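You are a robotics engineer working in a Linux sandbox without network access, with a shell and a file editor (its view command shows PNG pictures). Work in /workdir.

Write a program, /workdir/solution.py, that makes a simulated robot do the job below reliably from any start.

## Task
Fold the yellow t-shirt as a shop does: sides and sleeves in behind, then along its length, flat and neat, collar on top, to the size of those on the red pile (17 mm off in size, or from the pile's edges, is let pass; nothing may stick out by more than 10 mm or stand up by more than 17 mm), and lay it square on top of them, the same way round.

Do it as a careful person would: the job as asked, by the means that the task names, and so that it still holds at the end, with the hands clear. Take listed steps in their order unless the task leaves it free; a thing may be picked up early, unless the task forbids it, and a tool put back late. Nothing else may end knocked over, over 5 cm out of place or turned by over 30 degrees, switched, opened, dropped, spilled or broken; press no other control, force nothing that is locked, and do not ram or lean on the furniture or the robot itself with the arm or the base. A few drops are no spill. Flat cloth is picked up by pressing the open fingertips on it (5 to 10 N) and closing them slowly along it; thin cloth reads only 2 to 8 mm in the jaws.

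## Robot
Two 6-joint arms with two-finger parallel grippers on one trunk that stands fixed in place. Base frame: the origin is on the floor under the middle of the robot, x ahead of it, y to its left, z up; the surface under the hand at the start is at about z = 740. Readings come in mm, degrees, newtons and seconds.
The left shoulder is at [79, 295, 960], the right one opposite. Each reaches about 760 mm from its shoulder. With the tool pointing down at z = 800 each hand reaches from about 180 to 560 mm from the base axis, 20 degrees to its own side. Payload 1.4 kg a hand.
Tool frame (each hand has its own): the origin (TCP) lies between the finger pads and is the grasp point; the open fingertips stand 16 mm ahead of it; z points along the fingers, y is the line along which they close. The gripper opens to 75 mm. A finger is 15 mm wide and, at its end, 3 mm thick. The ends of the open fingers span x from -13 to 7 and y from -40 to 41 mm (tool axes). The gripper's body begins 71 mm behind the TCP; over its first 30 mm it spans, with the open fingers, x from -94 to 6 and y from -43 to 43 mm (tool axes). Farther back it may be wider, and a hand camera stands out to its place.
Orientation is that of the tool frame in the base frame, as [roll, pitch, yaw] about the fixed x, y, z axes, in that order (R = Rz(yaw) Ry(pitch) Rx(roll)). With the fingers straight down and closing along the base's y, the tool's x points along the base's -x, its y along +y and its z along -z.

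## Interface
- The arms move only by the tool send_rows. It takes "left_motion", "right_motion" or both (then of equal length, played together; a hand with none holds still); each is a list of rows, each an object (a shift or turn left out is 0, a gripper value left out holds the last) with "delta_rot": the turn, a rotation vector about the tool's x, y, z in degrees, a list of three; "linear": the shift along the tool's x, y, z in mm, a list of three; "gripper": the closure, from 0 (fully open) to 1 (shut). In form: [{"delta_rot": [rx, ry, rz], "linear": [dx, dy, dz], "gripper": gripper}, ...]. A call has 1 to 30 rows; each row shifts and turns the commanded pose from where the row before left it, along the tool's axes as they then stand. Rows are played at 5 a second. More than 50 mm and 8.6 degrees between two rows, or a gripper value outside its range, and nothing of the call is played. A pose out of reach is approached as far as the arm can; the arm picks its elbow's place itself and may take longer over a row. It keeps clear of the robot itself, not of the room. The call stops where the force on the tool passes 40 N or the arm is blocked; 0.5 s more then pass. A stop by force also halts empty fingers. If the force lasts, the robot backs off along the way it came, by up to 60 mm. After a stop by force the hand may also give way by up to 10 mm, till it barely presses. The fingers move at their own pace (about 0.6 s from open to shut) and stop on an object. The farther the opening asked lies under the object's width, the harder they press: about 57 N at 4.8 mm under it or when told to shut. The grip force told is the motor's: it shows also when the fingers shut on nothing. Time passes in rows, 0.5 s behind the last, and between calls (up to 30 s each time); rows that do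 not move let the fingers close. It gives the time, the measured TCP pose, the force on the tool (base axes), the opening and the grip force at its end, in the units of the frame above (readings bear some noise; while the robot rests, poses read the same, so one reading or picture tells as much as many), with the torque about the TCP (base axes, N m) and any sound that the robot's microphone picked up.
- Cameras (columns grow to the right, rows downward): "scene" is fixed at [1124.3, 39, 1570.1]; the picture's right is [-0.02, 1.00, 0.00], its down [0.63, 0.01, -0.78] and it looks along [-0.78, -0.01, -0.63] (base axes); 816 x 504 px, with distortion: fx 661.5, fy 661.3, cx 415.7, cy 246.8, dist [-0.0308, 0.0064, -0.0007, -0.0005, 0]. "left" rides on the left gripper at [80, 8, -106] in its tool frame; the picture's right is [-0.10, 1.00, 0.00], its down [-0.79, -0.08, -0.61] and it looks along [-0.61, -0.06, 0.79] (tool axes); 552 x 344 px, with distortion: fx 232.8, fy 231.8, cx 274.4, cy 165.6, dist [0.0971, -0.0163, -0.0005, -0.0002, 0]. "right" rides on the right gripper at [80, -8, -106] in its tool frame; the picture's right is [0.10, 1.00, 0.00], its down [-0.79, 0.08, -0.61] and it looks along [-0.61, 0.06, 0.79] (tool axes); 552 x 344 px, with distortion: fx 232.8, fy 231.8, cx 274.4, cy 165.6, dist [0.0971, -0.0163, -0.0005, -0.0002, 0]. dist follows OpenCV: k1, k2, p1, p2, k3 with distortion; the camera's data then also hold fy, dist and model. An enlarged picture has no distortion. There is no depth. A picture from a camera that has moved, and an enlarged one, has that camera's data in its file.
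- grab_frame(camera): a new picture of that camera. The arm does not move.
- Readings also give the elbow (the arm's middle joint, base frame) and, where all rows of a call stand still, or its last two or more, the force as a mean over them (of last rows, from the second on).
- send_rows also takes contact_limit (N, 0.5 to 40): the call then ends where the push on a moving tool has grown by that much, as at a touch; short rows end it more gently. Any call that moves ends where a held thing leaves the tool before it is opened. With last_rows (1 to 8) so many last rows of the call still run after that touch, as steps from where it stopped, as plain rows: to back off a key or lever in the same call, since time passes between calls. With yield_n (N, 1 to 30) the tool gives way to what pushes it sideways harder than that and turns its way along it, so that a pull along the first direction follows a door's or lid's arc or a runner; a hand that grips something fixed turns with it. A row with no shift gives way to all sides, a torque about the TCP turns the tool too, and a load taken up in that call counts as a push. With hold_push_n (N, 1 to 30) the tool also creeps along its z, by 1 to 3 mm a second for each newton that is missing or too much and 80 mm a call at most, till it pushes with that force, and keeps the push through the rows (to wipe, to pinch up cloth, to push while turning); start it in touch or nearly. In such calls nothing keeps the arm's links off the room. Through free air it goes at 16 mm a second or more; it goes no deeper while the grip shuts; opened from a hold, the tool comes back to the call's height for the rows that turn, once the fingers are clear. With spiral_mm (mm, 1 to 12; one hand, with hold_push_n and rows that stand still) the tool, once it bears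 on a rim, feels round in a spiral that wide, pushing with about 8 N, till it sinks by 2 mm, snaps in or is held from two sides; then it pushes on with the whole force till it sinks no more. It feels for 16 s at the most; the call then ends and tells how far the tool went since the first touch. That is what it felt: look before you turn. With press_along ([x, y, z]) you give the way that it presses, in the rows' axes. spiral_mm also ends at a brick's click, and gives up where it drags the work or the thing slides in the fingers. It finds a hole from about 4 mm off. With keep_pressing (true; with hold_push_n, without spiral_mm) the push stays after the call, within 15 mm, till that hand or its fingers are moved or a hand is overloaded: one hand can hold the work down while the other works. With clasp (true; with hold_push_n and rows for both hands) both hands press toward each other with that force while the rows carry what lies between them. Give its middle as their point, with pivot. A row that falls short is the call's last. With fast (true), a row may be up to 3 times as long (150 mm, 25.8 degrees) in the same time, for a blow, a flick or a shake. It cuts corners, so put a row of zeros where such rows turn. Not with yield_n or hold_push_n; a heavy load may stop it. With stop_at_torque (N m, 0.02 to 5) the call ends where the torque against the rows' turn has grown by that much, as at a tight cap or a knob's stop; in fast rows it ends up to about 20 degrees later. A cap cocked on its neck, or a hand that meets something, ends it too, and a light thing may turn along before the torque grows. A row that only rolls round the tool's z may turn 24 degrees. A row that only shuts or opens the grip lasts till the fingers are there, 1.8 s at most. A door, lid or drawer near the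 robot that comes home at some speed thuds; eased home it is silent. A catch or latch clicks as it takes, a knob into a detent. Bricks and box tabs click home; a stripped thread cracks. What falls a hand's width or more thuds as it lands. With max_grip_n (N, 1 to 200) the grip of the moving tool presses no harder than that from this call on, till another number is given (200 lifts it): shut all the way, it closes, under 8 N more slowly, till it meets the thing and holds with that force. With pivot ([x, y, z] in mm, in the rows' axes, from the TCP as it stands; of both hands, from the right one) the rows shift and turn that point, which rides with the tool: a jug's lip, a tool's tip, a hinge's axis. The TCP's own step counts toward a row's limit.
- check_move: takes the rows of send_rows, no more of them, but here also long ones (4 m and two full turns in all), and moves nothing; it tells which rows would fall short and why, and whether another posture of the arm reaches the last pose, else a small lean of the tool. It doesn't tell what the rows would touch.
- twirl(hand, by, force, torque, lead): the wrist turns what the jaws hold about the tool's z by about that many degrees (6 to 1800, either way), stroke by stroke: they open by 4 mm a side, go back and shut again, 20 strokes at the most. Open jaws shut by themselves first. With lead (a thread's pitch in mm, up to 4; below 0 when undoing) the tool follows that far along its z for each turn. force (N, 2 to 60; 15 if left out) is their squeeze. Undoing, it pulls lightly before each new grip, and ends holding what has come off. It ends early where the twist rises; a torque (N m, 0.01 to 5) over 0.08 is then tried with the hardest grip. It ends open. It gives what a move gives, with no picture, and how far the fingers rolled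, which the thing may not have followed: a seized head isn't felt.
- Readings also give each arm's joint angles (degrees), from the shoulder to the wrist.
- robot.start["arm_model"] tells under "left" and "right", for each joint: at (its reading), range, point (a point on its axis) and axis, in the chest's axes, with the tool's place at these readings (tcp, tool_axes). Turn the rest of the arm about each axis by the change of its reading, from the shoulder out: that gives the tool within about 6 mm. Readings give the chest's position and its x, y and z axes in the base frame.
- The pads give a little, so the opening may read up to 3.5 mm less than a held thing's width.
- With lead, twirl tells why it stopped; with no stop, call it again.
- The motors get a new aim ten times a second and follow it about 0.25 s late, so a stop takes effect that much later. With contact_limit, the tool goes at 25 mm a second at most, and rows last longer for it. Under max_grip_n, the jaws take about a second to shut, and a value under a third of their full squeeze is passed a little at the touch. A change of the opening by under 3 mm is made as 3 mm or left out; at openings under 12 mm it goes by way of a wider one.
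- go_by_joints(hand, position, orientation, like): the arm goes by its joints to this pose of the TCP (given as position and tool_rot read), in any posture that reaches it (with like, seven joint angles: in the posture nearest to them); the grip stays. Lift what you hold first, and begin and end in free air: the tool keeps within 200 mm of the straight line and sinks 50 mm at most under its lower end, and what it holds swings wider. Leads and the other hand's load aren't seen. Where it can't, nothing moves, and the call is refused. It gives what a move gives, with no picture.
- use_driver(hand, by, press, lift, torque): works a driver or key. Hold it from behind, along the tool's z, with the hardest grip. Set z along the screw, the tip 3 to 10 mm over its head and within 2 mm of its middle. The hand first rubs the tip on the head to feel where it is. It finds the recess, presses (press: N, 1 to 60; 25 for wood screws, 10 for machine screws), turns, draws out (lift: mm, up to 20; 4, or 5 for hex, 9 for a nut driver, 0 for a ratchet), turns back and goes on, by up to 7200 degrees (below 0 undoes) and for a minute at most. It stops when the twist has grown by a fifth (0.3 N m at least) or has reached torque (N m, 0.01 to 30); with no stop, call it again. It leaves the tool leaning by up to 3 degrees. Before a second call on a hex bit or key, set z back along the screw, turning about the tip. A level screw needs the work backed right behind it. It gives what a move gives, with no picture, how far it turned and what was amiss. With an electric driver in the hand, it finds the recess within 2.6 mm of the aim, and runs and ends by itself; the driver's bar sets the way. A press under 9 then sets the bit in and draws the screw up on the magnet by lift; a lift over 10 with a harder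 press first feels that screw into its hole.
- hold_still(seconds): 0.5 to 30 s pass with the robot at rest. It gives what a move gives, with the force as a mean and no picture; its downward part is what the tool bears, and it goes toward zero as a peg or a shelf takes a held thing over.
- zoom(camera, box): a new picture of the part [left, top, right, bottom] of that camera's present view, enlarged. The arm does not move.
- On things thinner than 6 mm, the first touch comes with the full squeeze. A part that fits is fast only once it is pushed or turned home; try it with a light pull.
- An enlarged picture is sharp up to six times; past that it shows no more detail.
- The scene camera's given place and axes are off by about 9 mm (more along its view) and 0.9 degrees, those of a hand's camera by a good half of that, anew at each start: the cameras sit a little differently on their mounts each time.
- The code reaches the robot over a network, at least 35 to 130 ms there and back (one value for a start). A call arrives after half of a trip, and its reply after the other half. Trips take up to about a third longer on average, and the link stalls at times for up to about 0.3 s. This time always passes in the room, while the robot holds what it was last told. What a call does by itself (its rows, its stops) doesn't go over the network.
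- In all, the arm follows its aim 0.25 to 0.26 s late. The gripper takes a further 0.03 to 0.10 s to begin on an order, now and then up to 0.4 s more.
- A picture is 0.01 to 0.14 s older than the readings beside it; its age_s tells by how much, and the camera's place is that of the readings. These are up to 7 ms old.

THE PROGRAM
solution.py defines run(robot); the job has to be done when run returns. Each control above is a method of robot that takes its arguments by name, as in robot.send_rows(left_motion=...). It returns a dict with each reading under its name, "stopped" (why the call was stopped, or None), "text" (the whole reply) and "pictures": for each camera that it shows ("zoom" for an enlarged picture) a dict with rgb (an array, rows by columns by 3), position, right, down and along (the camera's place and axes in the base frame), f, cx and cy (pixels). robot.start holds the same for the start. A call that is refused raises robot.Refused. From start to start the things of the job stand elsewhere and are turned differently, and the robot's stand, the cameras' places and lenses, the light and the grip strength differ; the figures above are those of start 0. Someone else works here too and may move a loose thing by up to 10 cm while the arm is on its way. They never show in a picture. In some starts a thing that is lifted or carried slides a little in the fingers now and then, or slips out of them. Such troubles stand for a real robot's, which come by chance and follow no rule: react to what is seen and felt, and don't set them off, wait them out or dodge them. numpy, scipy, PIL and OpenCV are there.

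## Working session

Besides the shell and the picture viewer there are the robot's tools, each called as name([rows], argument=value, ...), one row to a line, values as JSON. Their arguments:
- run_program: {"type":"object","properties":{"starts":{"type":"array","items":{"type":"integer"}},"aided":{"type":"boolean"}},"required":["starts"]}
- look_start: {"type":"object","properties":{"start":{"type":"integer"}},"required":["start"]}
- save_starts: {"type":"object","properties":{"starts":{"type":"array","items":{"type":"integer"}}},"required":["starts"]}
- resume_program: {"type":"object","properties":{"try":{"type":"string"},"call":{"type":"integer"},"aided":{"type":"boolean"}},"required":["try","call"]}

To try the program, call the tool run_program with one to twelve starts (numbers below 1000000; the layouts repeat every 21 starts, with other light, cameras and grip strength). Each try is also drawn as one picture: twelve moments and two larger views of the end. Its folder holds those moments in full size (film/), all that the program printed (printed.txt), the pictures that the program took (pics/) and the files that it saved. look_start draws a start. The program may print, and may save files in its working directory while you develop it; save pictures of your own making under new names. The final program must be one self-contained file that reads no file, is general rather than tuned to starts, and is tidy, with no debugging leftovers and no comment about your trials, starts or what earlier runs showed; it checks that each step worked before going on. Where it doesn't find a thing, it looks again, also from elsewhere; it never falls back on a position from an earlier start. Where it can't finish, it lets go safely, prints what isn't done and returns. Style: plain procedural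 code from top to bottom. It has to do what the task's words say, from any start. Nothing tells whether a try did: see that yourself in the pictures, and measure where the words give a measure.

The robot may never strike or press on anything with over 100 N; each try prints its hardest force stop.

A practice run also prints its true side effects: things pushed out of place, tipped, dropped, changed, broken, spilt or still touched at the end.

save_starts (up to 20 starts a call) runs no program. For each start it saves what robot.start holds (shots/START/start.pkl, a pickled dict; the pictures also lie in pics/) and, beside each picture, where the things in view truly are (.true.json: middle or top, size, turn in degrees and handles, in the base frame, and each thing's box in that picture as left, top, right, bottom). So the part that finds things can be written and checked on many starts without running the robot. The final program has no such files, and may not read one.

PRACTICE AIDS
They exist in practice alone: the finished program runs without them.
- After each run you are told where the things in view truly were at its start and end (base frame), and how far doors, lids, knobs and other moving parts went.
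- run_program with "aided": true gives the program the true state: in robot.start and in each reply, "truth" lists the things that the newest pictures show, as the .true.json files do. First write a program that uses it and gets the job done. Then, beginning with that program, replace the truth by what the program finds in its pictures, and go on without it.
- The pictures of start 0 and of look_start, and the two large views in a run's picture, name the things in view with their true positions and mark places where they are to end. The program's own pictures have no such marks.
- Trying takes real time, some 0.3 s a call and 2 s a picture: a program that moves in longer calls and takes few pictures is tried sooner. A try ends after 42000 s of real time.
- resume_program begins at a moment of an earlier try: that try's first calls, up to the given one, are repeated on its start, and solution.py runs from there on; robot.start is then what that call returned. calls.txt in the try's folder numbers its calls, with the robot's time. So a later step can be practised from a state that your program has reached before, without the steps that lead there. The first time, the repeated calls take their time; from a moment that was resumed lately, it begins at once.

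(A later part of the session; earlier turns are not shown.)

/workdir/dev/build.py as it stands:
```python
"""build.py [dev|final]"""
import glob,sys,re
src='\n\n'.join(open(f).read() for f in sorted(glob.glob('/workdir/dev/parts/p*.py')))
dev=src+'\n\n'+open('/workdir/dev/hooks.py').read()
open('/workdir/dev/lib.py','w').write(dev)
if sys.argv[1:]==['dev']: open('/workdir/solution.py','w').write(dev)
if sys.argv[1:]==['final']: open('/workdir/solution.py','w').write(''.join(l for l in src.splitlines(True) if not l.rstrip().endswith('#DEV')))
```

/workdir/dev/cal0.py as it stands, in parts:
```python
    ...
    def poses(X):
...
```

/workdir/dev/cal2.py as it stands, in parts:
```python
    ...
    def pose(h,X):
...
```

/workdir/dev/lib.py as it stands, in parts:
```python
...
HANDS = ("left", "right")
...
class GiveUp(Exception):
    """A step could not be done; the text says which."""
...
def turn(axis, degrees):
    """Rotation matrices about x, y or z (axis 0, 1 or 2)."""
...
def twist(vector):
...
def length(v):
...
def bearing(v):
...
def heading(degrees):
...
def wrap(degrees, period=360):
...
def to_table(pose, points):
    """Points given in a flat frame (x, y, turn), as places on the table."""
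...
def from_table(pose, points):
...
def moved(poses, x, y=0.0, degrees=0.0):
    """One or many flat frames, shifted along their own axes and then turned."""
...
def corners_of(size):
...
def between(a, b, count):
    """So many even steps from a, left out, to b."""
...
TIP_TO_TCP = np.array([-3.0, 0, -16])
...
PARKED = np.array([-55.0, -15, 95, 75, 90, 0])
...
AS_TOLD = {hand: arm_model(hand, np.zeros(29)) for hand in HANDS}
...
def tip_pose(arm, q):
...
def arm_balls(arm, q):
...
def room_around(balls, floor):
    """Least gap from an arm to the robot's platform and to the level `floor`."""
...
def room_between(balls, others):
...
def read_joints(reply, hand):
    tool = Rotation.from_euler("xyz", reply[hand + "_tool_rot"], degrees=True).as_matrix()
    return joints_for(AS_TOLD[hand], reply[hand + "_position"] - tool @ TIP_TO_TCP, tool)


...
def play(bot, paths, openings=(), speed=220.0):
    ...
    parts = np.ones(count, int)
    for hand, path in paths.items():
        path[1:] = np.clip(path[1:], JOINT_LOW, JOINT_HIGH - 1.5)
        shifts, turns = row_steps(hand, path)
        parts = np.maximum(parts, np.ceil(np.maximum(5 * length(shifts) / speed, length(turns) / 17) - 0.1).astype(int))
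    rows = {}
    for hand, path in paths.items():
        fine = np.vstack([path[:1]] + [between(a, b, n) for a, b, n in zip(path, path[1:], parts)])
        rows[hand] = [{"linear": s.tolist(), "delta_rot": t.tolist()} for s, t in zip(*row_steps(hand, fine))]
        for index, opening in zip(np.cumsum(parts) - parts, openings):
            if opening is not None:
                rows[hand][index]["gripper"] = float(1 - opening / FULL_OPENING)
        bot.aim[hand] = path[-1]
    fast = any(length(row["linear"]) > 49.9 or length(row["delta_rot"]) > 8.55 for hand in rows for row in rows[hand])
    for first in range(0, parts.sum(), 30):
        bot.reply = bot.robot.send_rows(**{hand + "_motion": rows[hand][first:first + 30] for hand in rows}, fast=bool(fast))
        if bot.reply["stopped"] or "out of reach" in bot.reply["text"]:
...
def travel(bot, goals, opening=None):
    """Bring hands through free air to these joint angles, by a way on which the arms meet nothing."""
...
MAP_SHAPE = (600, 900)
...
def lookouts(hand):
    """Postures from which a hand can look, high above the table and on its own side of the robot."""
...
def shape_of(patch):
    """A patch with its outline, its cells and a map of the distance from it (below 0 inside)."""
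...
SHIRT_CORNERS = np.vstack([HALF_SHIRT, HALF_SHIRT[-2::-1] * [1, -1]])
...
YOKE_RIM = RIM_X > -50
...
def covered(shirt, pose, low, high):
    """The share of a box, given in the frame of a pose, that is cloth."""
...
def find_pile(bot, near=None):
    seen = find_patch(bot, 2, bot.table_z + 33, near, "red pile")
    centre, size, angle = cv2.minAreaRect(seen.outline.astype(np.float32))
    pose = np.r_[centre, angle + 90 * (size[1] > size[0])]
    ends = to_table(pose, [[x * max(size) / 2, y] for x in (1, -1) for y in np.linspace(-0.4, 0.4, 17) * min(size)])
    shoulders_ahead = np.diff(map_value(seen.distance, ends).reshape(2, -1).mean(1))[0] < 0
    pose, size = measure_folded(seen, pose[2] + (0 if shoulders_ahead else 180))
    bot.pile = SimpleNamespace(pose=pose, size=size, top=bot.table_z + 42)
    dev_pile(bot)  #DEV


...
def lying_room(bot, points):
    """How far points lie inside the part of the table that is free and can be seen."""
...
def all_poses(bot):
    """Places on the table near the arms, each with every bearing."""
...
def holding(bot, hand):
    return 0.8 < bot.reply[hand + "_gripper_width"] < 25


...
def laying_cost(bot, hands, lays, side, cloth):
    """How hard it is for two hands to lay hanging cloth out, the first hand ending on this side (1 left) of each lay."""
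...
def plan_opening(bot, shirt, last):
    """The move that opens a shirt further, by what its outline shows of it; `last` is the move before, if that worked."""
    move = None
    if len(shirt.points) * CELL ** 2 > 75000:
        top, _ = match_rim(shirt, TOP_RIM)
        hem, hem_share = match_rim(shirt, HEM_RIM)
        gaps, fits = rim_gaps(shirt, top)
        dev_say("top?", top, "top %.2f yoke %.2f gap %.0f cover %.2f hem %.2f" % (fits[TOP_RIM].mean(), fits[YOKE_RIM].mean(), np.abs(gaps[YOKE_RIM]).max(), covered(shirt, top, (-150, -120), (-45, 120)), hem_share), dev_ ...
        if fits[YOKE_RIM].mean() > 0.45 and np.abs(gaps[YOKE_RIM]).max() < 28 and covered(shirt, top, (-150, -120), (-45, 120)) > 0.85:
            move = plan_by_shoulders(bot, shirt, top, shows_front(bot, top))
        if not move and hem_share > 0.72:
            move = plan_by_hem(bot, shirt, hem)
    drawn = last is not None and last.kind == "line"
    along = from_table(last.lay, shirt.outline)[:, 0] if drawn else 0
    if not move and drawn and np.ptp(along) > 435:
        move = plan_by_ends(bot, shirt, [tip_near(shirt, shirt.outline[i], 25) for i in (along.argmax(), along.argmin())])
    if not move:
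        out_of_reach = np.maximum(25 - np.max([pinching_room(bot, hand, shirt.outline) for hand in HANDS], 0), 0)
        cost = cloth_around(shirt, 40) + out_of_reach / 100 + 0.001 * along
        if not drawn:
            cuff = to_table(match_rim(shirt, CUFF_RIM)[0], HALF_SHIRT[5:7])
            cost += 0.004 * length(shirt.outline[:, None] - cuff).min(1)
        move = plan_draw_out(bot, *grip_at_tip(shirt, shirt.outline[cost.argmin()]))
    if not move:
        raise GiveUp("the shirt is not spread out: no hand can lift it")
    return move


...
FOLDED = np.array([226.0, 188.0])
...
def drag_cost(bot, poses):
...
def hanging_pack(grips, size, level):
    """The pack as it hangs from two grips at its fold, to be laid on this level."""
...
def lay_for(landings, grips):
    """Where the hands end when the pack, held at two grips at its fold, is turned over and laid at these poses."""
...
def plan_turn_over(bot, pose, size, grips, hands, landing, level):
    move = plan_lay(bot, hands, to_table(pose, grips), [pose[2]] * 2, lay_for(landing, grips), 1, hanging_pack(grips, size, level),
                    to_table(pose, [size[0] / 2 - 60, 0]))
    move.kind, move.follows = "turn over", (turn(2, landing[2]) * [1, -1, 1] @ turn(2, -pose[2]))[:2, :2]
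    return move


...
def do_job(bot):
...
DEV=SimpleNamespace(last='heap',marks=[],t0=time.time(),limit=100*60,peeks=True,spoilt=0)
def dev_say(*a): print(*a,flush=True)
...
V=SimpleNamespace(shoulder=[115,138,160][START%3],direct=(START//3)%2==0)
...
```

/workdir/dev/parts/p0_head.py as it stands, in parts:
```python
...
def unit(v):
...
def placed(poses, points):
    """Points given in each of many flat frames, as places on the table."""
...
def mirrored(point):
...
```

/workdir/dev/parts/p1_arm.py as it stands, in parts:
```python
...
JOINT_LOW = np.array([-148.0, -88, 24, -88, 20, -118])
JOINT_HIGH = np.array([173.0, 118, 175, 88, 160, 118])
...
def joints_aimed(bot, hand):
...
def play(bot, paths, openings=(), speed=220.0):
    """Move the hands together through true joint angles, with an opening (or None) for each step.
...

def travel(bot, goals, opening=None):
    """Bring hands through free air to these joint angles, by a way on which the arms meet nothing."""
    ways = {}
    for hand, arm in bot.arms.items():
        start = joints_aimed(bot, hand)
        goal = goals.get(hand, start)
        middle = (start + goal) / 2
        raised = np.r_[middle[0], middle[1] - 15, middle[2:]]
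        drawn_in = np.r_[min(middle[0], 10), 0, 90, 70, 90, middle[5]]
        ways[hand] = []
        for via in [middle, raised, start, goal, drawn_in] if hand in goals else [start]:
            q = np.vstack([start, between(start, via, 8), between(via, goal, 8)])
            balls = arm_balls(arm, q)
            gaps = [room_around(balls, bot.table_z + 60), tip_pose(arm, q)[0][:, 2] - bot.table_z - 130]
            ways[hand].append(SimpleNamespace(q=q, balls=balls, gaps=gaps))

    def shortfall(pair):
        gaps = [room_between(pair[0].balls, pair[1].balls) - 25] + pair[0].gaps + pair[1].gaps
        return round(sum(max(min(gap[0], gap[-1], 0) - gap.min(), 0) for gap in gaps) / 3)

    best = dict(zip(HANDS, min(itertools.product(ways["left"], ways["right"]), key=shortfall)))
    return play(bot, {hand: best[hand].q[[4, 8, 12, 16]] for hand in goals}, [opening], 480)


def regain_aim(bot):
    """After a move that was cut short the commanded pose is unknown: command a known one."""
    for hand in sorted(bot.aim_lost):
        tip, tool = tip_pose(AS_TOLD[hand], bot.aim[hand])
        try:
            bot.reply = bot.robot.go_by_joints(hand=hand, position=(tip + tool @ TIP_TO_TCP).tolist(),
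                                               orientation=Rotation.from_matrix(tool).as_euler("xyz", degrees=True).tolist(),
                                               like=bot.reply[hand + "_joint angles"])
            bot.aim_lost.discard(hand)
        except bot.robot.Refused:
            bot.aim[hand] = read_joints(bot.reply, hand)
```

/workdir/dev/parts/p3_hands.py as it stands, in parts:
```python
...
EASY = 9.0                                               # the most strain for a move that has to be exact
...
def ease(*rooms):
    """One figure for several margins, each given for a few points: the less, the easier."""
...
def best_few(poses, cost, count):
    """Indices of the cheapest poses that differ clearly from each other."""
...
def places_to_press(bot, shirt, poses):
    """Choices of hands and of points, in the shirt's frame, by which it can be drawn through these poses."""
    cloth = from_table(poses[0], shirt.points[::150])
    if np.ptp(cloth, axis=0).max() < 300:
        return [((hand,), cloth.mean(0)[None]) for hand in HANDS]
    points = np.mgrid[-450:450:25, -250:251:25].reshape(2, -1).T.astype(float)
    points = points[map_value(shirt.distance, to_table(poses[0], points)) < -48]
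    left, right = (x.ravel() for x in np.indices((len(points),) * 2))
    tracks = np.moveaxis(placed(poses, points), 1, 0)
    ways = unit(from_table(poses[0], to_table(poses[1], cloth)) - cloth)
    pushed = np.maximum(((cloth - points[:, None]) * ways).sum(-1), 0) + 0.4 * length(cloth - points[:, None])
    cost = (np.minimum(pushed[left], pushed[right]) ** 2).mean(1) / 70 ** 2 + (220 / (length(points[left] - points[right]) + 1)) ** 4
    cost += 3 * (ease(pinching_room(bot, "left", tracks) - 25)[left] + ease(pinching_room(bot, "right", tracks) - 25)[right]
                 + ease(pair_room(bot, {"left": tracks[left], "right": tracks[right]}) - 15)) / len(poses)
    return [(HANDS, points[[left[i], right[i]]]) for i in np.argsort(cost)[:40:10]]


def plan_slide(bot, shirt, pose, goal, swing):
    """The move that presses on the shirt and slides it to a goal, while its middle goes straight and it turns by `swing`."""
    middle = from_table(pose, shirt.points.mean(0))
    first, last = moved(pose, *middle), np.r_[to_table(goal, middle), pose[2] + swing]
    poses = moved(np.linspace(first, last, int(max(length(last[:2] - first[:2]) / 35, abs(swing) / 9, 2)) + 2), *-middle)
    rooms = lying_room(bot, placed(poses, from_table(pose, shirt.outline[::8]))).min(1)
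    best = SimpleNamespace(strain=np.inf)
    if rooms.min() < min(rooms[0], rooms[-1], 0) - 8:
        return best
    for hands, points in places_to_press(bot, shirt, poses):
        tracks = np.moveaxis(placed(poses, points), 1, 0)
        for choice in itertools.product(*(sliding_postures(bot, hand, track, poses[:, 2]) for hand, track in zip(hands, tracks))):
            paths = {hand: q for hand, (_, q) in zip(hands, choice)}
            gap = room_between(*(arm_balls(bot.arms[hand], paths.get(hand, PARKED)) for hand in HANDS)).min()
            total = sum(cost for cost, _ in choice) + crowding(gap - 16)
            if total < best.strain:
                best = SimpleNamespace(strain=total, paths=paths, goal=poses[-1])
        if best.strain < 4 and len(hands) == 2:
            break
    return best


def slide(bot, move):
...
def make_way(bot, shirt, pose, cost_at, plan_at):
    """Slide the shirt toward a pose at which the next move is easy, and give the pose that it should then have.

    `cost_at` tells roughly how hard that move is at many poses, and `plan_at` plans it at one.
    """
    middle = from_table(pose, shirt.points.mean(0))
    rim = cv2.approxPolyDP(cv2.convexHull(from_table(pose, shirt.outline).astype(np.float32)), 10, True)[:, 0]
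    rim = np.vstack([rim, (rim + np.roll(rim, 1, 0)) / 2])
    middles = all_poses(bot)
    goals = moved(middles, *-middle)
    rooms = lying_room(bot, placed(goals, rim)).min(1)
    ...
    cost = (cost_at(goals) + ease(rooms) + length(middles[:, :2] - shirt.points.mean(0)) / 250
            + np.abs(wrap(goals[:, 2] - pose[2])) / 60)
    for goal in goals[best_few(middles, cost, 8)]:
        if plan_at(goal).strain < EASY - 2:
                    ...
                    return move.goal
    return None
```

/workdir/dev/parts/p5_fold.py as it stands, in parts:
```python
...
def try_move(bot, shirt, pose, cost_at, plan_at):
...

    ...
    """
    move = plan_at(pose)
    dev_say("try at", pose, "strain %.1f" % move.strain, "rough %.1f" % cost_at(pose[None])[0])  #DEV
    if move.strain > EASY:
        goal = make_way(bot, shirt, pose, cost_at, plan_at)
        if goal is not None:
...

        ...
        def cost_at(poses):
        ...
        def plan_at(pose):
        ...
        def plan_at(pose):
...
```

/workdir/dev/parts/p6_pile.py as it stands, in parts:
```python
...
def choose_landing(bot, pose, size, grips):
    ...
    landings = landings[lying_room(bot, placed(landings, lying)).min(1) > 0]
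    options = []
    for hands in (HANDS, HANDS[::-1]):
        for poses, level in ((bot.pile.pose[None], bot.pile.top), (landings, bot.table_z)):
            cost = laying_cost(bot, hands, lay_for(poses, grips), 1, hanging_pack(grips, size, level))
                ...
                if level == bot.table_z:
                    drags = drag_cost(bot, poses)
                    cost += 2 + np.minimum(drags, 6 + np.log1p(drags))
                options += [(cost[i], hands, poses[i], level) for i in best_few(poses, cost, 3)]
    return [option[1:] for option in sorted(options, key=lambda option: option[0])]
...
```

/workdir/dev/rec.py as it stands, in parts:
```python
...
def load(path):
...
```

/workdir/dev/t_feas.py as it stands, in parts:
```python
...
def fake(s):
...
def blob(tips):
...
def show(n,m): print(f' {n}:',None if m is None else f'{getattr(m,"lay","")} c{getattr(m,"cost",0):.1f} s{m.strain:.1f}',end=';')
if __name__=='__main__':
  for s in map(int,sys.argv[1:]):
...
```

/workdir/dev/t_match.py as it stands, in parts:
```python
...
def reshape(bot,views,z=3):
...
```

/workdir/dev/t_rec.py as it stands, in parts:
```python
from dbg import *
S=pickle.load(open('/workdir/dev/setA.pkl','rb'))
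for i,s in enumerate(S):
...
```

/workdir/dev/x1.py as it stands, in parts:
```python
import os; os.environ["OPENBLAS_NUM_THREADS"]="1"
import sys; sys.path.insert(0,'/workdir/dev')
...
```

```bash
cd /workdir/dev; python3 - <<'E'
p='parts/p4_spread.py'; s=open(p).read()
s=s.replace("CELL ** 2 > 75000","CELL ** 2 > 65000").replace("fits[YOKE_RIM].mean() > 0.45 and np.abs(gaps[YOKE_RIM]).max() < 28 and covered(shirt, top, (-150, -120), (-45, 120)) > 0.85","fits[YOKE_RIM].mean() > 0.53 and np.abs(gaps[YOKE_RIM]).max() < 28 and covered(shirt, top, (-150, -120), (-45, 120)) > 0.75")
open(p,'w').write(s)
E
cat > mock.py <<'E'
"""Kinematic mock: the cloth does what is meant."""
import sys,io,contextlib,os; os.environ['OPENBLAS_NUM_THREADS']='1'
import lib
from lib import *
from t_feas import fake,blob,lay as LAY
S=pickle.load(open('/workdir/dev/setA.pkl','rb'))
diag=shape_of(np.unpackbits(S[45]['patch']).reshape(MAP_SHAPE)>0).outline
a,b=diag[diag[:,1].argmax()],diag[diag[:,1].argmin()]
DIAG=from_table(np.r_[(a+b)/2,bearing(a-b)+90],diag)   # cuff at +y
class Robot:
    Refused=RuntimeError; truth=[]; n=0
    def __init__(s):
        s.pose={h:tip_pose(AS_TOLD[h],PARKED) for h in HANDS}; s.pose={h:(t+T@TIP_TO_TCP,T) for h,(t,T) in s.pose.items()}; s.w=dict.fromkeys(HANDS,75.); s.gap=1e3; s.low=1e3; s.rows=0
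    def note(s,*a,**k): pass
    def reply(s):
        d=dict(stopped=None,text='')
        for h,(p,T) in s.pose.items(): d[h+'_position']=p; d[h+'_tool_rot']=Rotation.from_matrix(T).as_euler('xyz',degrees=True); d[h+'_gripper_width']=s.w[h]
        return d
    def send_rows(s,fast=False,**k):
        for i in range(len(next(iter(k.values())))):
            for key,rows in k.items():
                h=key[:-7]; p,T=s.pose[h]; r=rows[i]; s.pose[h]=p+T@r['linear'],T@twist(r['delta_rot'])
                assert length(np.array(r['linear']))<=(150 if fast else 50) and length(np.array(r['delta_rot']))<=(25.8 if fast else 8.6)
                if 'gripper' in r: s.w[h]=max(3,75*(1-r['gripper']))
            B=[arm_balls(AS_TOLD[h],read_joints(s.reply(),h)) for h in HANDS]; s.gap=min(s.gap,room_between(*B)); s.low=min(s.low,*(room_around(x,740) for x in B)); s.rows+=1
        return s.reply()
def one(start,face):
    bot=fake(start); bot.robot=R=Robot(); bot.reply=R.reply(); bot.aim={h:PARKED.copy() for h in HANDS}; bot.aim_lost=set(); lib.DEV.peeks=False
    lib.V.shoulder=138; lib.V.direct=True
    W=SimpleNamespace(poly=np.array(LAY[start]['yellow'][:2])+110*heading(np.arange(0,360,40.)),face=face,pose=None,log=[])
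    LO={h:lookouts(h) for h in HANDS}; rng=np.random.default_rng(start)
    def find_shirt(bot,near=None,height=3):
        travel(bot,{h:LO[h][rng.integers(2000)] for h in HANDS},75); return blob(W.poly)
    lib.find_shirt=find_shirt; lib.survey=lambda b:0; lib.find_pile=lambda b,n=None:0; lib.shows_front=lambda b,p:W.face
    def log(kind,move):
        W.log.append(f"{kind}{'' if W.pose is None else '@%.0f'%wrap(W.pose[2])}:{move.strain:.0f}"+(f'!gap{R.gap:.0f}' if R.gap<19 else '')+(f'!low{R.low:.0f}' if R.low<-3 else '')); R.gap=R.low=1e3
    def carry(bot,move):
        CARRY(bot,move); tips=[tip_pose(bot.arms[h],p[[0,-3]])[0][:,:2] for h,p in move.paths.items()]; k=move.kind
        if k=='line': W.poly=to_table(move.lay,[[15,0],[-200,70],[-480,0],[-200,-70]]); W.pose=None
        if k in('ends','shoulders'): side=np.sign(from_table(move.lay,tips[0][1])[1])
        if k=='ends': W.poly=to_table(move.lay,DIAG*[1,side])
        if k=='shoulders': W.pose=moved(move.lay,54+rng.normal()*5,rng.normal()*5,rng.normal()*2); W.own=SHIRT_CORNERS.copy(); W.face=W.face==(side>0)
        if k=='side': sd=np.sign(from_table(W.pose,tips[0][0])[1]); W.own=np.vstack([between(a,b,30) for a,b in zip(W.own,np.roll(W.own,-1,0))])[::3 if len(W.own)<50 else 30]; W.own=W.own[sd*W.own[:,1]<94]; i=np.argmax(length(W.own-np.roll(W.own,1,0))); W.own=np.insert(W.own,i,[[-20,94],[-430,94]] if sd>0 else [[-430,-94],[-20,-94]],0)
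        if k=='length': W.pose=moved(W.pose,-113); W.own=corners_of(FOLDED)
        if k=='turn over': W.pose=moved(move.lay,-92,0,180)
        if k=='drag': W.pose=moved(bot.pile.pose,8,-9,4)
        if k=='nudge': W.pose=bot.pile.pose
        if W.pose is not None: W.poly=to_table(W.pose,W.own)
        log(k,move); return True
    def sl(bot,move):
        SLIDE(bot,move); W.pose=np.r_[move.goal[:2]+(W.pose[:2]-W.cur[:2])@turn(2,move.goal[2]-W.cur[2])[:2,:2].T,move.goal[2]+W.pose[2]-W.cur[2]]; W.poly=to_table(W.pose,W.own); log('SLIDE',move)
    def mw(bot,shirt,pose,*a): W.cur=pose; return MW(bot,shirt,pose,*a)
    lib.carry_out=carry; lib.slide=sl; lib.make_way=mw
    def spoilt(bot,r): raise GiveUp('spoilt '+str(r))
    lib.dev_spoilt=spoilt; t=time.process_time()
    try: lib.do_job(bot)
    except GiveUp as e: W.log.append('FAIL '+str(e))
    except Exception: W.log.append('ERR '+traceback.format_exc())
    return f"{start} {'up' if face else 'dn'} {time.process_time()-t:.0f}s "+' '.join(W.log)
CARRY,SLIDE,MW=lib.carry_out,lib.slide,lib.make_way
def quiet(a):
    with contextlib.redirect_stdout(io.StringIO()) as f: r=one(*a)
    open(f'/tmp/mock_{a[0]}_{a[1]}.txt','w').write(f.getvalue()); return r
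if __name__=='__main__':
    from multiprocessing import Pool
    jobs=[(int(a.rstrip('ud')),f) for a in sys.argv[1:] for f in {'u':[True],'d':[False]}.get(a[-1],[True,False])]
    with Pool(2) as p:
        for r in p.imap(quiet,jobs): print(r,flush=True)
E
python3 build.py; time ./py mock.py 1 2
```

```text
1 up 20s line:0 ends:1 shoulders@-14:1 side@-14:3!gap3 side@-14:4!gap-27!low-16 length@-14:1 turn over@150:1 SLIDE@40:1 SLIDE@7:3!low-6 SLIDE@3:4!low-9 drag@-15:8 nudge@-19:0
1 dn 22s line:0 ends:1 shoulders@151:1 side@151:2!gap7 SLIDE@98:1 side@98:1 length@98:7!low-10 turn over@30:8!gap12!low-9 SLIDE@4:3 SLIDE@1:3!low-7 drag@-15:13 nudge@-19:0
2 up 18s line:0 ends:1 shoulders@-13:1 side@-13:2!gap15 SLIDE@15:1 side@15:2 length@15:2!low-25 SLIDE@143:1 turn over@-2:4
2 dn 18s line:0 ends:1 shoulders@152:1 side@152:2!gap12 SLIDE@98:1 side@98:1 length@98:7!low-8 SLIDE@157:0 turn over@-2:1
real	0m44.302s
user	1m12.940s
sys	0m6.595s
```

```bash
cd /workdir/dev; grep -v '^flat\|^top\|^   \|^edge' /tmp/mock_1_True.txt | cut -c1-260; cat > t_drag.py <<'E'
from dbg import *
from t_feas import fake
for s in range(21):
    bot=fake(s); P=all_poses(bot); P=P[lying_room(bot,placed(P,corners_of(FOLDED+30))).min(1)>0]; c=drag_cost(bot,P); i=c.argmin()
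    grips=mirrored([-96,77]); cl=hanging_pack(grips,FOLDED,740)
    lc=np.min([laying_cost(bot,h,lay_for(P,grips),1,cl) for h in (HANDS,HANDS[::-1])],0); j=(c+lc).argmin()
    d=min(laying_cost(bot,h,lay_for(bot.pile.pose[None],grips),1,hanging_pack(grips,FOLDED,782))[0] for h in (HANDS,HANDS[::-1]))
    print(s,bot.pile.pose,'direct %.1f'%d,'best drag',P[i],'%.1f'%c[i],'best landing',P[j],'drag %.1f lay %.1f'%(c[j],lc[j]))
E
./py t_drag.py
```

```text
MOVE line strain 0.5 cost 0.0 [560. 400.  75.] left [ 421.7 -107.9  742.4]->[560. 400. 755.] jaws [19.7 26.8] lean [20. 15.]
MOVE ends strain 0.5 cost 0.3 [660.  100.  352.5] left [559.1 394.4 742.4]->[691.7 340.5 755. ] jaws [74.5 71.5] lean [20. 45.] right [441.  -45.1 741.2]->[ 628.3 -140.5  755. ] jaws [76.  79.1] lean [10. 30.]
MOVE shoulders strain 1.1 cost 4.1 [680.  40. 345.] right [404.  122.  742.4]->[644.6 -91.9 755. ] jaws [137.2 169.9] lean [20. 30.] left [584.  314.  742.4]->[715.4 171.9 755. ] jaws [137.2 168.9] lean [20. 45.]
try at [726.8  32.3 345.9] strain 2.7 rough 2.0
MOVE side strain 2.7 cost 0.0  right [ 546.  -144.   742.4]->[599.   67.4 764. ] jaws [85.9 89.3] lean [20. 45.] left [288.   -4.  741.8]->[305.5  65.7 764. ] jaws [85.9 78.2] lean [15. 20.]
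try at [727.1  33.3 346. ] strain 4.0 rough 52.1
MOVE side strain 4.0 cost 0.0  left [648. 274. 744.]->[594.6  62.3 764. ] jaws [75.8 85.3] lean [35.  35.5] right [356.  270.  744.9]->[339.4 204.3 764. ] jaws [115.8 115.7] lean [44. 45.]
FOLDED [517.9  84.2 346. ] [428.8 188.3] out 1.3 in -14.8 
try at [517.9  84.2 346. ] strain 0.7 rough 0.7
MOVE length strain 0.7 cost 0.0  left [344.  208.  741.2]->[683.9 123.  770. ] jaws [-14.  -15.8] lean [10. 45.] right [306.  60. 744.]->[647.8 -25.4 770. ] jaws [166.  172.4] lean [35.  48.4]
FOLDED [616.9  59.5 346. ] [226.7 188.5] out 0.5 in -1.0 
landing ('left', 'right') [440.  20. 150.] 740.0
try at [616.9  59.5 346. ] strain 0.6 rough 0.3
MOVE turn over strain 0.6 cost 0.0 [519.7 -25.7 330. ] left [542.  158.  742.4]->[558.2  41.1 755. ] jaws [-14.  -27.5] lean [20.  24.8] right [506.    8.  743.3]->[481.1 -92.5 755. ] jaws [166.  151.8] lean [28.  35.5]
FOLDED [439.9  20.6 149.8] [224.8 188.2] out 0.7 in -1.3 
try at [439.9  20.6 149.8] strain 56.5 rough 19.1
make way [439.9  20.6 149.8] -> [ 780.3 -260.1  352.5] share 0.7
MOVE slide strain 0.8 cost 0.0 [ 678.3 -175.7   39.7] right [438.8  22.3 744.9]->[ 680.3 -175.3  748.3] jaws [-150.2   99.7] lean [ 7.5 37.5]
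FOLDED [ 678.3 -175.8   40. ] [224.9 187.4] out 0.5 in -1.1 
try at [ 678.3 -175.8   40. ] strain 38.2 rough 6.4
make way [ 678.3 -175.8   40. ] -> [ 780.2 -260.1  352.5] share 0.7
MOVE slide strain 2.8 cost 0.0 [ 749.7 -234.8    6.7] right [ 677.8 -179.5  748.5]->[ 747.2 -237.6  749.4] jaws [130.   96.7] lean [40. 50.]
FOLDED [ 749.3 -234.5    6.8] [226.2 188.5] out 0.8 in -1.4 
try at [ 749.3 -234.5    6.8] strain 10.0 rough 4.1
make way [ 749.3 -234.5    6.8] -> [ 780.5 -260.1  352.5] share 0.25
MOVE slide strain 4.1 cost 0.0 [ 757.1 -240.9    3.3] right [ 748.5 -238.1  749.4]->[ 756.  -244.5  749.4] jaws [96.8 93.3] lean [50. 50.]
FOLDED [ 758.4 -240.9    3.1] [227.1 186.2] out 0.8 in -1.5 
try at [ 758.4 -240.9    3.1] strain 7.6 rough 3.5
MOVE drag strain 7.6 cost 0.0  right [ 666. -324.  744.]->[ 381.8 -416.2  796. ] jaws [52.  26.1] lean [35. 15.]
FOLDED [ 497.8 -387.6  -15.1] [227.5 187.3] out 1.0 in -1.4 
ON PILE [ 8.3 -9.4] turn 3.9 size [227.5 187.3] off 17.4
nudge [-99.1  76.4] [-2. 16.] left 1.0 strain 0.2
MOVE nudge strain 0.2 cost 0.0  right [ 422.  -288.   783.2]->[ 424.2 -272.   796. ] jaws [127.3 124.4] lean [10.  0.]
FOLDED [ 493.3 -376.1  -19.1] [227.1 187.9] out 0.7 in -1.5 
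ON PILE [ 0.4 -0. ] turn -0.1 size [227.1 187.9] off 0.5
0 [ 627. -184.   44.] direct 3.3 best drag [620.  140.   52.5] 2.4 best landing [460.  160.   67.5] drag 5.4 lay 1.7
1 [ 493. -376.  -19.] direct 29.2 best drag [ 780. -220.    0.] 2.2 best landing [ 640. -120.   30.] drag 7.5 lay 1.5
2 [ 426. -261.   -2.] direct 0.5 best drag [700. -60.   0.] 1.2 best landing [640.    0.    7.5] drag 2.8 lay 1.7
3 [ 268. -499.  -41.] direct 38.4 best drag [ 660. -520.  315.] 0.9 best landing [ 620. -200.   30.] drag 5.7 lay 1.4
4 [ 441. -298.   14.] direct 0.9 best drag [660.   0.  15.] 0.9 best landing [620.  -20.   22.5] drag 1.4 lay 1.4
5 [ 522. -508.   10.] direct 73.6 best drag [ 740. -240.   15.] 1.0 best landing [ 640. -140.   30.] drag 3.3 lay 1.5
6 [ 405. -262.    3.] direct 0.5 best drag [660.  -20.    7.5] 1.0 best landing [640.  -20.    7.5] drag 1.3 lay 1.6
7 [ 459. -360.   -2.] direct 9.4 best drag [ 740. -140.    0.] 1.1 best landing [ 640. -100.   30.] drag 3.2 lay 1.6
8 [ 506. -257.   19.] direct 0.8 best drag [680.   40.   22.5] 1.3 best landing [560.   60.   37.5] drag 4.4 lay 1.2
9 [ 436. -361.   23.] direct 6.2 best drag [620.  -20.   22.5] 0.8 best landing [600.  -40.   22.5] drag 0.9 lay 0.8
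10 [ 399. -309.   14.] direct 1.1 best drag [640.   0.  15.] 0.9 best landing [600. -20.  15.] drag 1.1 lay 0.7
11 [ 720. -101.   45.] direct 23.4 best drag [520.  260.   67.5] 14.6 best landing [340.  240.   82.5] drag 17.1 lay 2.1
12 [ 466. -403.    9.] direct 12.2 best drag [ 700. -120.   15.] 0.9 best landing [ 640. -120.   30.] drag 1.9 lay 1.5
13 [ 116. -514.  -56.] direct 61.2 best drag [ 480.  -620.   307.5] 0.9 best landing [ 580.  -240.    22.5] drag 6.2 lay 1.2
14 [614. 161.  50.] direct 28.3 best drag [620.  540.   52.5] 0.9 best landing [400.  340.  172.5] drag 13.9 lay 2.1
15 [ 548. -281.   -4.] direct 13.3 best drag [740. -60.  30.] 3.5 best landing [580.  20.  45.] drag 10.1 lay 1.5
16 [543.  71.  34.] direct 0.9 best drag [660. 440.  30.] 0.9 best landing [380.  320.  172.5] drag 15.9 lay 2.0
17 [646.  93.  60.] direct 26.7 best drag [580. 500.  60.] 1.2 best landing [400. 280. 165.] drag 10.3 lay 1.4
18 [ 469. -453.   32.] direct 43.0 best drag [600. -80.  30.] 0.8 best landing [580. -80.  30.] drag 1.0 lay 0.6
19 [ 209. -594.  -67.] direct 91.1 best drag [ 520. -740.  300.] 1.2 best landing [ 620. -220.   30.] drag 10.9 lay 1.7
20 [ 469. -533.    9.] direct 74.1 best drag [ 720.  -260.     7.5] 0.9 best landing [ 620. -160.   30.] drag 2.7 lay 1.1
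```

```bash
cd /workdir/dev; python3 - <<'E'
p='parts/p1_arm.py'; s=open(p).read()
a=s.index('def travel('); b=s.index('def regain_aim')
s=s[:a]+'''def shortfall(gaps):
    """By how much the gaps along each way (the last axis) get smaller than nothing and than they are at its ends."""
    return np.maximum(np.minimum(np.minimum(gaps[..., 0], gaps[..., -1]), 0)[..., None] - gaps, 0).max(-1)


def travel(bot, goals, opening=None):
    """Bring hands through free air to these joint angles, by a way on which the arms meet nothing."""
    ways, balls, costs = {}, {}, {}
    for hand, arm in bot.arms.items():
        start = joints_aimed(bot, hand)
        goal = goals.get(hand, start)
        detours = np.random.default_rng(0).normal([0, -10, 0, 0, 0, 0], [22, 18, 18, 20, 15, 10], (150, 6))
        vias = np.vstack([(start + goal) / 2, start, goal, (start + goal) / 2 + detours, start + detours[:40], goal + detours[:40]])
        vias = np.clip(vias, JOINT_LOW + 4, JOINT_HIGH - 4) if hand in goals else start[None]
        q = np.swapaxes(np.concatenate([np.linspace(start, vias, 9), between(vias, goal, 8)]), 0, 1)
        own = arm_balls(arm, q)
        cost = (shortfall(room_around(own, bot.table_z + 60) - 5) + shortfall(tip_pose(arm, q)[0][..., 2] - bot.table_z - 130)
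                + (np.diff(q, axis=1) ** 2).sum((1, 2)) / 500)
        kept = np.unique(np.r_[np.argsort(cost)[:90:3], np.arange(min(len(q), 3))])
        ways[hand], balls[hand], costs[hand] = q[kept], own[kept], cost[kept]
    total = costs["left"][:, None] + costs["right"] + shortfall(room_between(balls["left"][:, None], balls["right"]) - 28)
    best = dict(zip(HANDS, np.unravel_index(total.argmin(), total.shape)))
    return play(bot, {hand: ways[hand][best[hand], [4, 8, 12, 16]] for hand in goals}, [opening], 480)


'''+s[b:]
open(p,'w').write(s)
p='parts/p3_hands.py'; s=open(p).read()
s=s.replace("""        return [((hand,), cloth.mean(0)[None]) for hand in HANDS]
""","""        middle = to_table(poses[-1], cloth.mean(0))
        return [((hand,), from_table(poses[-1], [middle + offset * unit(bot.arms[hand].root[:2] - middle)]), offset / 20)
                for offset in (0, 40) for hand in HANDS]
""")
s=s.replace("return [(HANDS, points[[left[i], right[i]]]) for i in np.argsort(cost)[:40:10]]","return [(HANDS, points[[left[i], right[i]]], (cost[i] - cost.min()) / 2) for i in np.argsort(cost)[:40:10]]")
s=s.replace("Choices of hands and of points, in the shirt's frame, by which it can be drawn through these poses.","Choices of hands and of points in the shirt's frame by which it can be drawn through these poses, each with a cost.")
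s=s.replace("for hands, points in places_to_press","for hands, points, extra in places_to_press").replace("total = sum(cost for cost, _ in choice) + crowding","total = extra + sum(cost for cost, _ in choice) + crowding")
s=s.replace("if best.strain < 4 and len(hands) == 2:","if best.strain < 2.5:")
a=s.index("    for goal in goals[best_few(middles, cost, 8)]:"); b=s.index("    return None\n",a)
s=s[:a]+'''    goals = [goal for goal in goals[best_few(middles, cost, 6)] if plan_at(goal).strain < EASY - 2]
    for share, goal in itertools.product((1, 0.7, 0.45, 0.25), goals):
        swing = wrap(goal[2] - pose[2])
        for swing in [swing, swing - 360 * np.sign(swing)][:1 + (abs(swing) > 140)]:
            partway = np.r_[(1 - share) * to_table(pose, middle) + share * to_table(goal, middle), pose[2] + share * swing]
            move = plan_slide(bot, shirt, pose, moved(partway, *-middle), share * swing)
            if move.strain < 7:
                dev_say("make way", pose, "->", goal, "share", share)  #DEV
                slide(bot, move)
                return move.goal
'''+s[b:]
s=s.replace("""            + np.abs(wrap(goals[:, 2] - pose[2])) / 60)""","""            + np.abs(wrap(goals[:, 2] - pose[2])) / 60
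            + ease(np.max([715 - length(middles[:, :2] - bot.arms[hand].root[:2]) for hand in HANDS], 0)))""")
open(p,'w').write(s)
p='parts/p5_fold.py'; s=open(p).read()
s=s.replace("if move.strain > EASY:\n        goal","if move.strain > EASY or cost_at(pose[None])[0] > EASY + 3:\n        goal")
open(p,'w').write(s)
p='parts/p6_pile.py'; s=open(p).read()
s=s.replace("""    options = []
    for hands in (HANDS, HANDS[::-1]):
        for poses, level in""","""    near = landings[length(landings[:, :2] - bot.pile.pose[:2]) < 450]
    drag_start = near[np.argmin(drag_cost(bot, near) + np.min([length(near[:, :2] - arm.root[:2]) for arm in bot.arms.values()], 0) / 100)]
    options = []
    for hands in (HANDS, HANDS[::-1]):
        for poses, level in""")
s=s.replace("""                    drags = drag_cost(bot, poses)
                    cost += 2 + np.minimum(drags, 6 + np.log1p(drags))
""","""                    sliding = 4 + length(poses[:, :2] - drag_start[:2]) / 200 + np.abs(wrap(poses[:, 2] - drag_start[2])) / 20
                    drags = drag_cost(bot, poses)
                    cost += 2 + np.where(drags < 4, drags, sliding)
""")
open(p,'w').write(s)
E
python3 build.py; time ./py mock.py 1 2 3 5 13 14 17 0 11
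```

```text
1 up 30s line:0 ends:1 shoulders@-14:1 side@-14:3!gap3 SLIDE@15:1 side@15:2 length@15:1 SLIDE@143:1 turn over@-8:3 FAIL the shirt is not folded: the arms can't reach round it
1 dn 36s line:0 ends:1 shoulders@151:1 side@151:2!gap7 SLIDE@98:1 side@98:1 SLIDE@52:0 length@52:5!gap15!low-6 SLIDE@142:0 turn over@-8:4 FAIL the shirt is not folded: the arms can't reach round it
2 up 27s line:0 ends:1 shoulders@-13:1 side@-13:2!gap15 SLIDE@15:1 side@15:2 length@15:2!low-25 SLIDE@143:1 turn over@-2:4
2 dn 34s line:0 ends:1 shoulders@152:1 side@152:2!gap12 SLIDE@98:1 side@98:1 SLIDE@7:1 length@7:1!low-16 SLIDE@142:1 turn over@-2:4
3 up 33s line:0 ends:1 shoulders@30:3 side@30:1 SLIDE@-45:6 side@-45:0 SLIDE@15:3!gap-23 length@15:1!gap15 SLIDE@-157:1 turn over@-38:1!low-5 SLIDE@-38:1 drag@-37:2 nudge@-41:1
3 dn 35s line:0 ends:1 shoulders@-135:5 side@-135:1 SLIDE@-77:2 side@-77:2!low-13 SLIDE@22:5!gap-54 length@22:1!gap-28 SLIDE@-172:1 turn over@-38:1 SLIDE@-38:1 drag@-37:2 nudge@-41:1
5 up 37s line:0 ends:0 shoulders@150:3 side@150:3!gap10!low-9 SLIDE@97:1!gap14 side@97:1 SLIDE@45:1 length@45:2 SLIDE@172:0 turn over@30:1 SLIDE@30:2 drag@14:4!low-5 nudge@10:0
5 dn 31s line:0 ends:0 shoulders@15:2!gap11 side@15:1 SLIDE@-15:1 side@-15:3!gap11 length@-15:1 SLIDE@-128:1 turn over@30:2 SLIDE@30:2 drag@14:4!low-5 nudge@10:0
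13 up 35s line:0 ends:1 shoulders@31:2 side@31:1 SLIDE@-45:4!gap11 side@-45:1 SLIDE@22:6!gap-29 length@22:2!gap14!low-25 SLIDE@-172:1 turn over@-45:1 SLIDE@-45:0 drag@-52:2 nudge@-56:1
13 dn 36s line:0 ends:1 shoulders@-134:3 side@-134:4!low-13 SLIDE@-83:2!low-5 side@-83:1 SLIDE@15:4!gap-44 length@15:1!gap12 SLIDE@-157:1 turn over@-45:1!low-5 SLIDE@-45:0 drag@-52:2 nudge@-56:1
14 up 39s line:0 ends:1 shoulders@160:1 shoulders@156:1 shoulders@163:1 shoulders@158:1 shoulders@158:1 shoulders@158:1 shoulders@156:1 shoulders@157:1 shoulders@159:1 shoulders@160:1 shoulders@156:1 shoulders@160:1 shoulders@160:1 shoulders@154:1 shoulders@155:1 shoulders@158:1 shoulders@158:1 shoulders@157:1 FAIL the shirt is not spread out
14 dn 13s line:0 ends:1 shoulders@122:1 side@122:1 FAIL the shirt is not folded: the arms can't reach round it
17 up 40s line:0 ends:1 shoulders@135:1 shoulders@135:1 shoulders@139:1 shoulders@135:1 shoulders@137:1 shoulders@135:1 shoulders@131:1 shoulders@135:1!low-4 shoulders@135:1 shoulders@130:1 shoulders@133:1 shoulders@133:1 shoulders@133:1 shoulders@133:1 shoulders@132:1 shoulders@135:1 shoulders@137:1 shoulders@141:1 FAIL the shirt is not spread out
17 dn 41s line:0 ends:1 shoulders@120:3 side@120:1 SLIDE@100:1 SLIDE@75:1 side@75:1 SLIDE@17:7!low-20 SLIDE@-8:4!low-10 length@-8:7!low-24 turn over@150:2!low-18 SLIDE@75:0 drag@64:3 nudge@60:0
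0 up 30s line:0 ends:1 shoulders@-22:1!low-12 side@-22:1!gap19 SLIDE@45:2 side@45:1 SLIDE@-7:2 length@-7:2 SLIDE@-135:0 turn over@44:3
0 dn 30s line:0 ends:1 shoulders@158:2!low-12 side@158:2!gap1 SLIDE@90:2!gap-11!low-21 side@90:1 SLIDE@-7:2 length@-7:2 SLIDE@-135:0 turn over@44:3
11 up 25s line:0 ends:1 shoulders@-24:1!low-12 side@-24:2!gap8 SLIDE@45:3!gap17 side@45:1 SLIDE@-7:2 length@-7:1 turn over@142:1 FAIL the shirt is not folded: the arms can't reach round it
11 dn 26s line:0 ends:1 shoulders@141:2!low-12 side@141:4 SLIDE@82:3!low-21 side@82:1 SLIDE@-7:2 length@-7:2 turn over@142:1 FAIL the shirt is not folded: the arms can't reach round it
real	5m11.582s
user	8m57.053s
sys	0m45.664s
```

```bash
cd /workdir; ls; ls dev dev/parts; wc -l dev/parts/*; cat dev/build.py
```

```text
dev
pics
runs
shots
solution.py
start0
view
dev:
__pycache__
both.sh
build.py
cal0.py
cal1.py
cal2.py
dbg.py
ex.py
hooks.py
kin.py
layouts.pkl
lib.py
mkset.py
mock.py
mot0.py
parts
parts_old1
parts_old2
peeks.py
py
rec.py
setA.pkl
sheet.py
show.py
t_carry.py
t_close.py
t_cuff.py
t_drag.py
t_face.py
t_feas.py
t_fric.py
t_gap.py
t_lay.py
t_match.py
t_pile.py
t_plan.py
t_pose.py
t_rec.py
t_scene.py
t_set.py
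t_track.py
t_x3.py
t_x4.py
t_x5.py
v.py
vis0.py
x1.py
x2.py
x3.py
x4.py
x5.py

dev/parts:
p0_head.py
p1_arm.py
p2_sight.py
p2z_shape.py
p3_hands.py
p4_spread.py
p5_fold.py
p6_pile.py
p7_run.py
  109 dev/parts/p0_head.py
  214 dev/parts/p1_arm.py
  388 dev/parts/p2_sight.py
  146 dev/parts/p2z_shape.py
  359 dev/parts/p3_hands.py
  210 dev/parts/p4_spread.py
  155 dev/parts/p5_fold.py
  175 dev/parts/p6_pile.py
   25 dev/parts/p7_run.py
 1781 total
"""build.py [dev|final]"""
import glob,sys,re
src='\n\n'.join(open(f).read() for f in sorted(glob.glob('/workdir/dev/parts/p*.py')))
dev=src+'\n\n'+open('/workdir/dev/hooks.py').read()
open('/workdir/dev/lib.py','w').write(dev)
if sys.argv[1:]==['dev']: open('/workdir/solution.py','w').write(dev)
if sys.argv[1:]==['final']: open('/workdir/solution.py','w').write(''.join(l for l in src.splitlines(True) if not l.rstrip().endswith('#DEV')))
```

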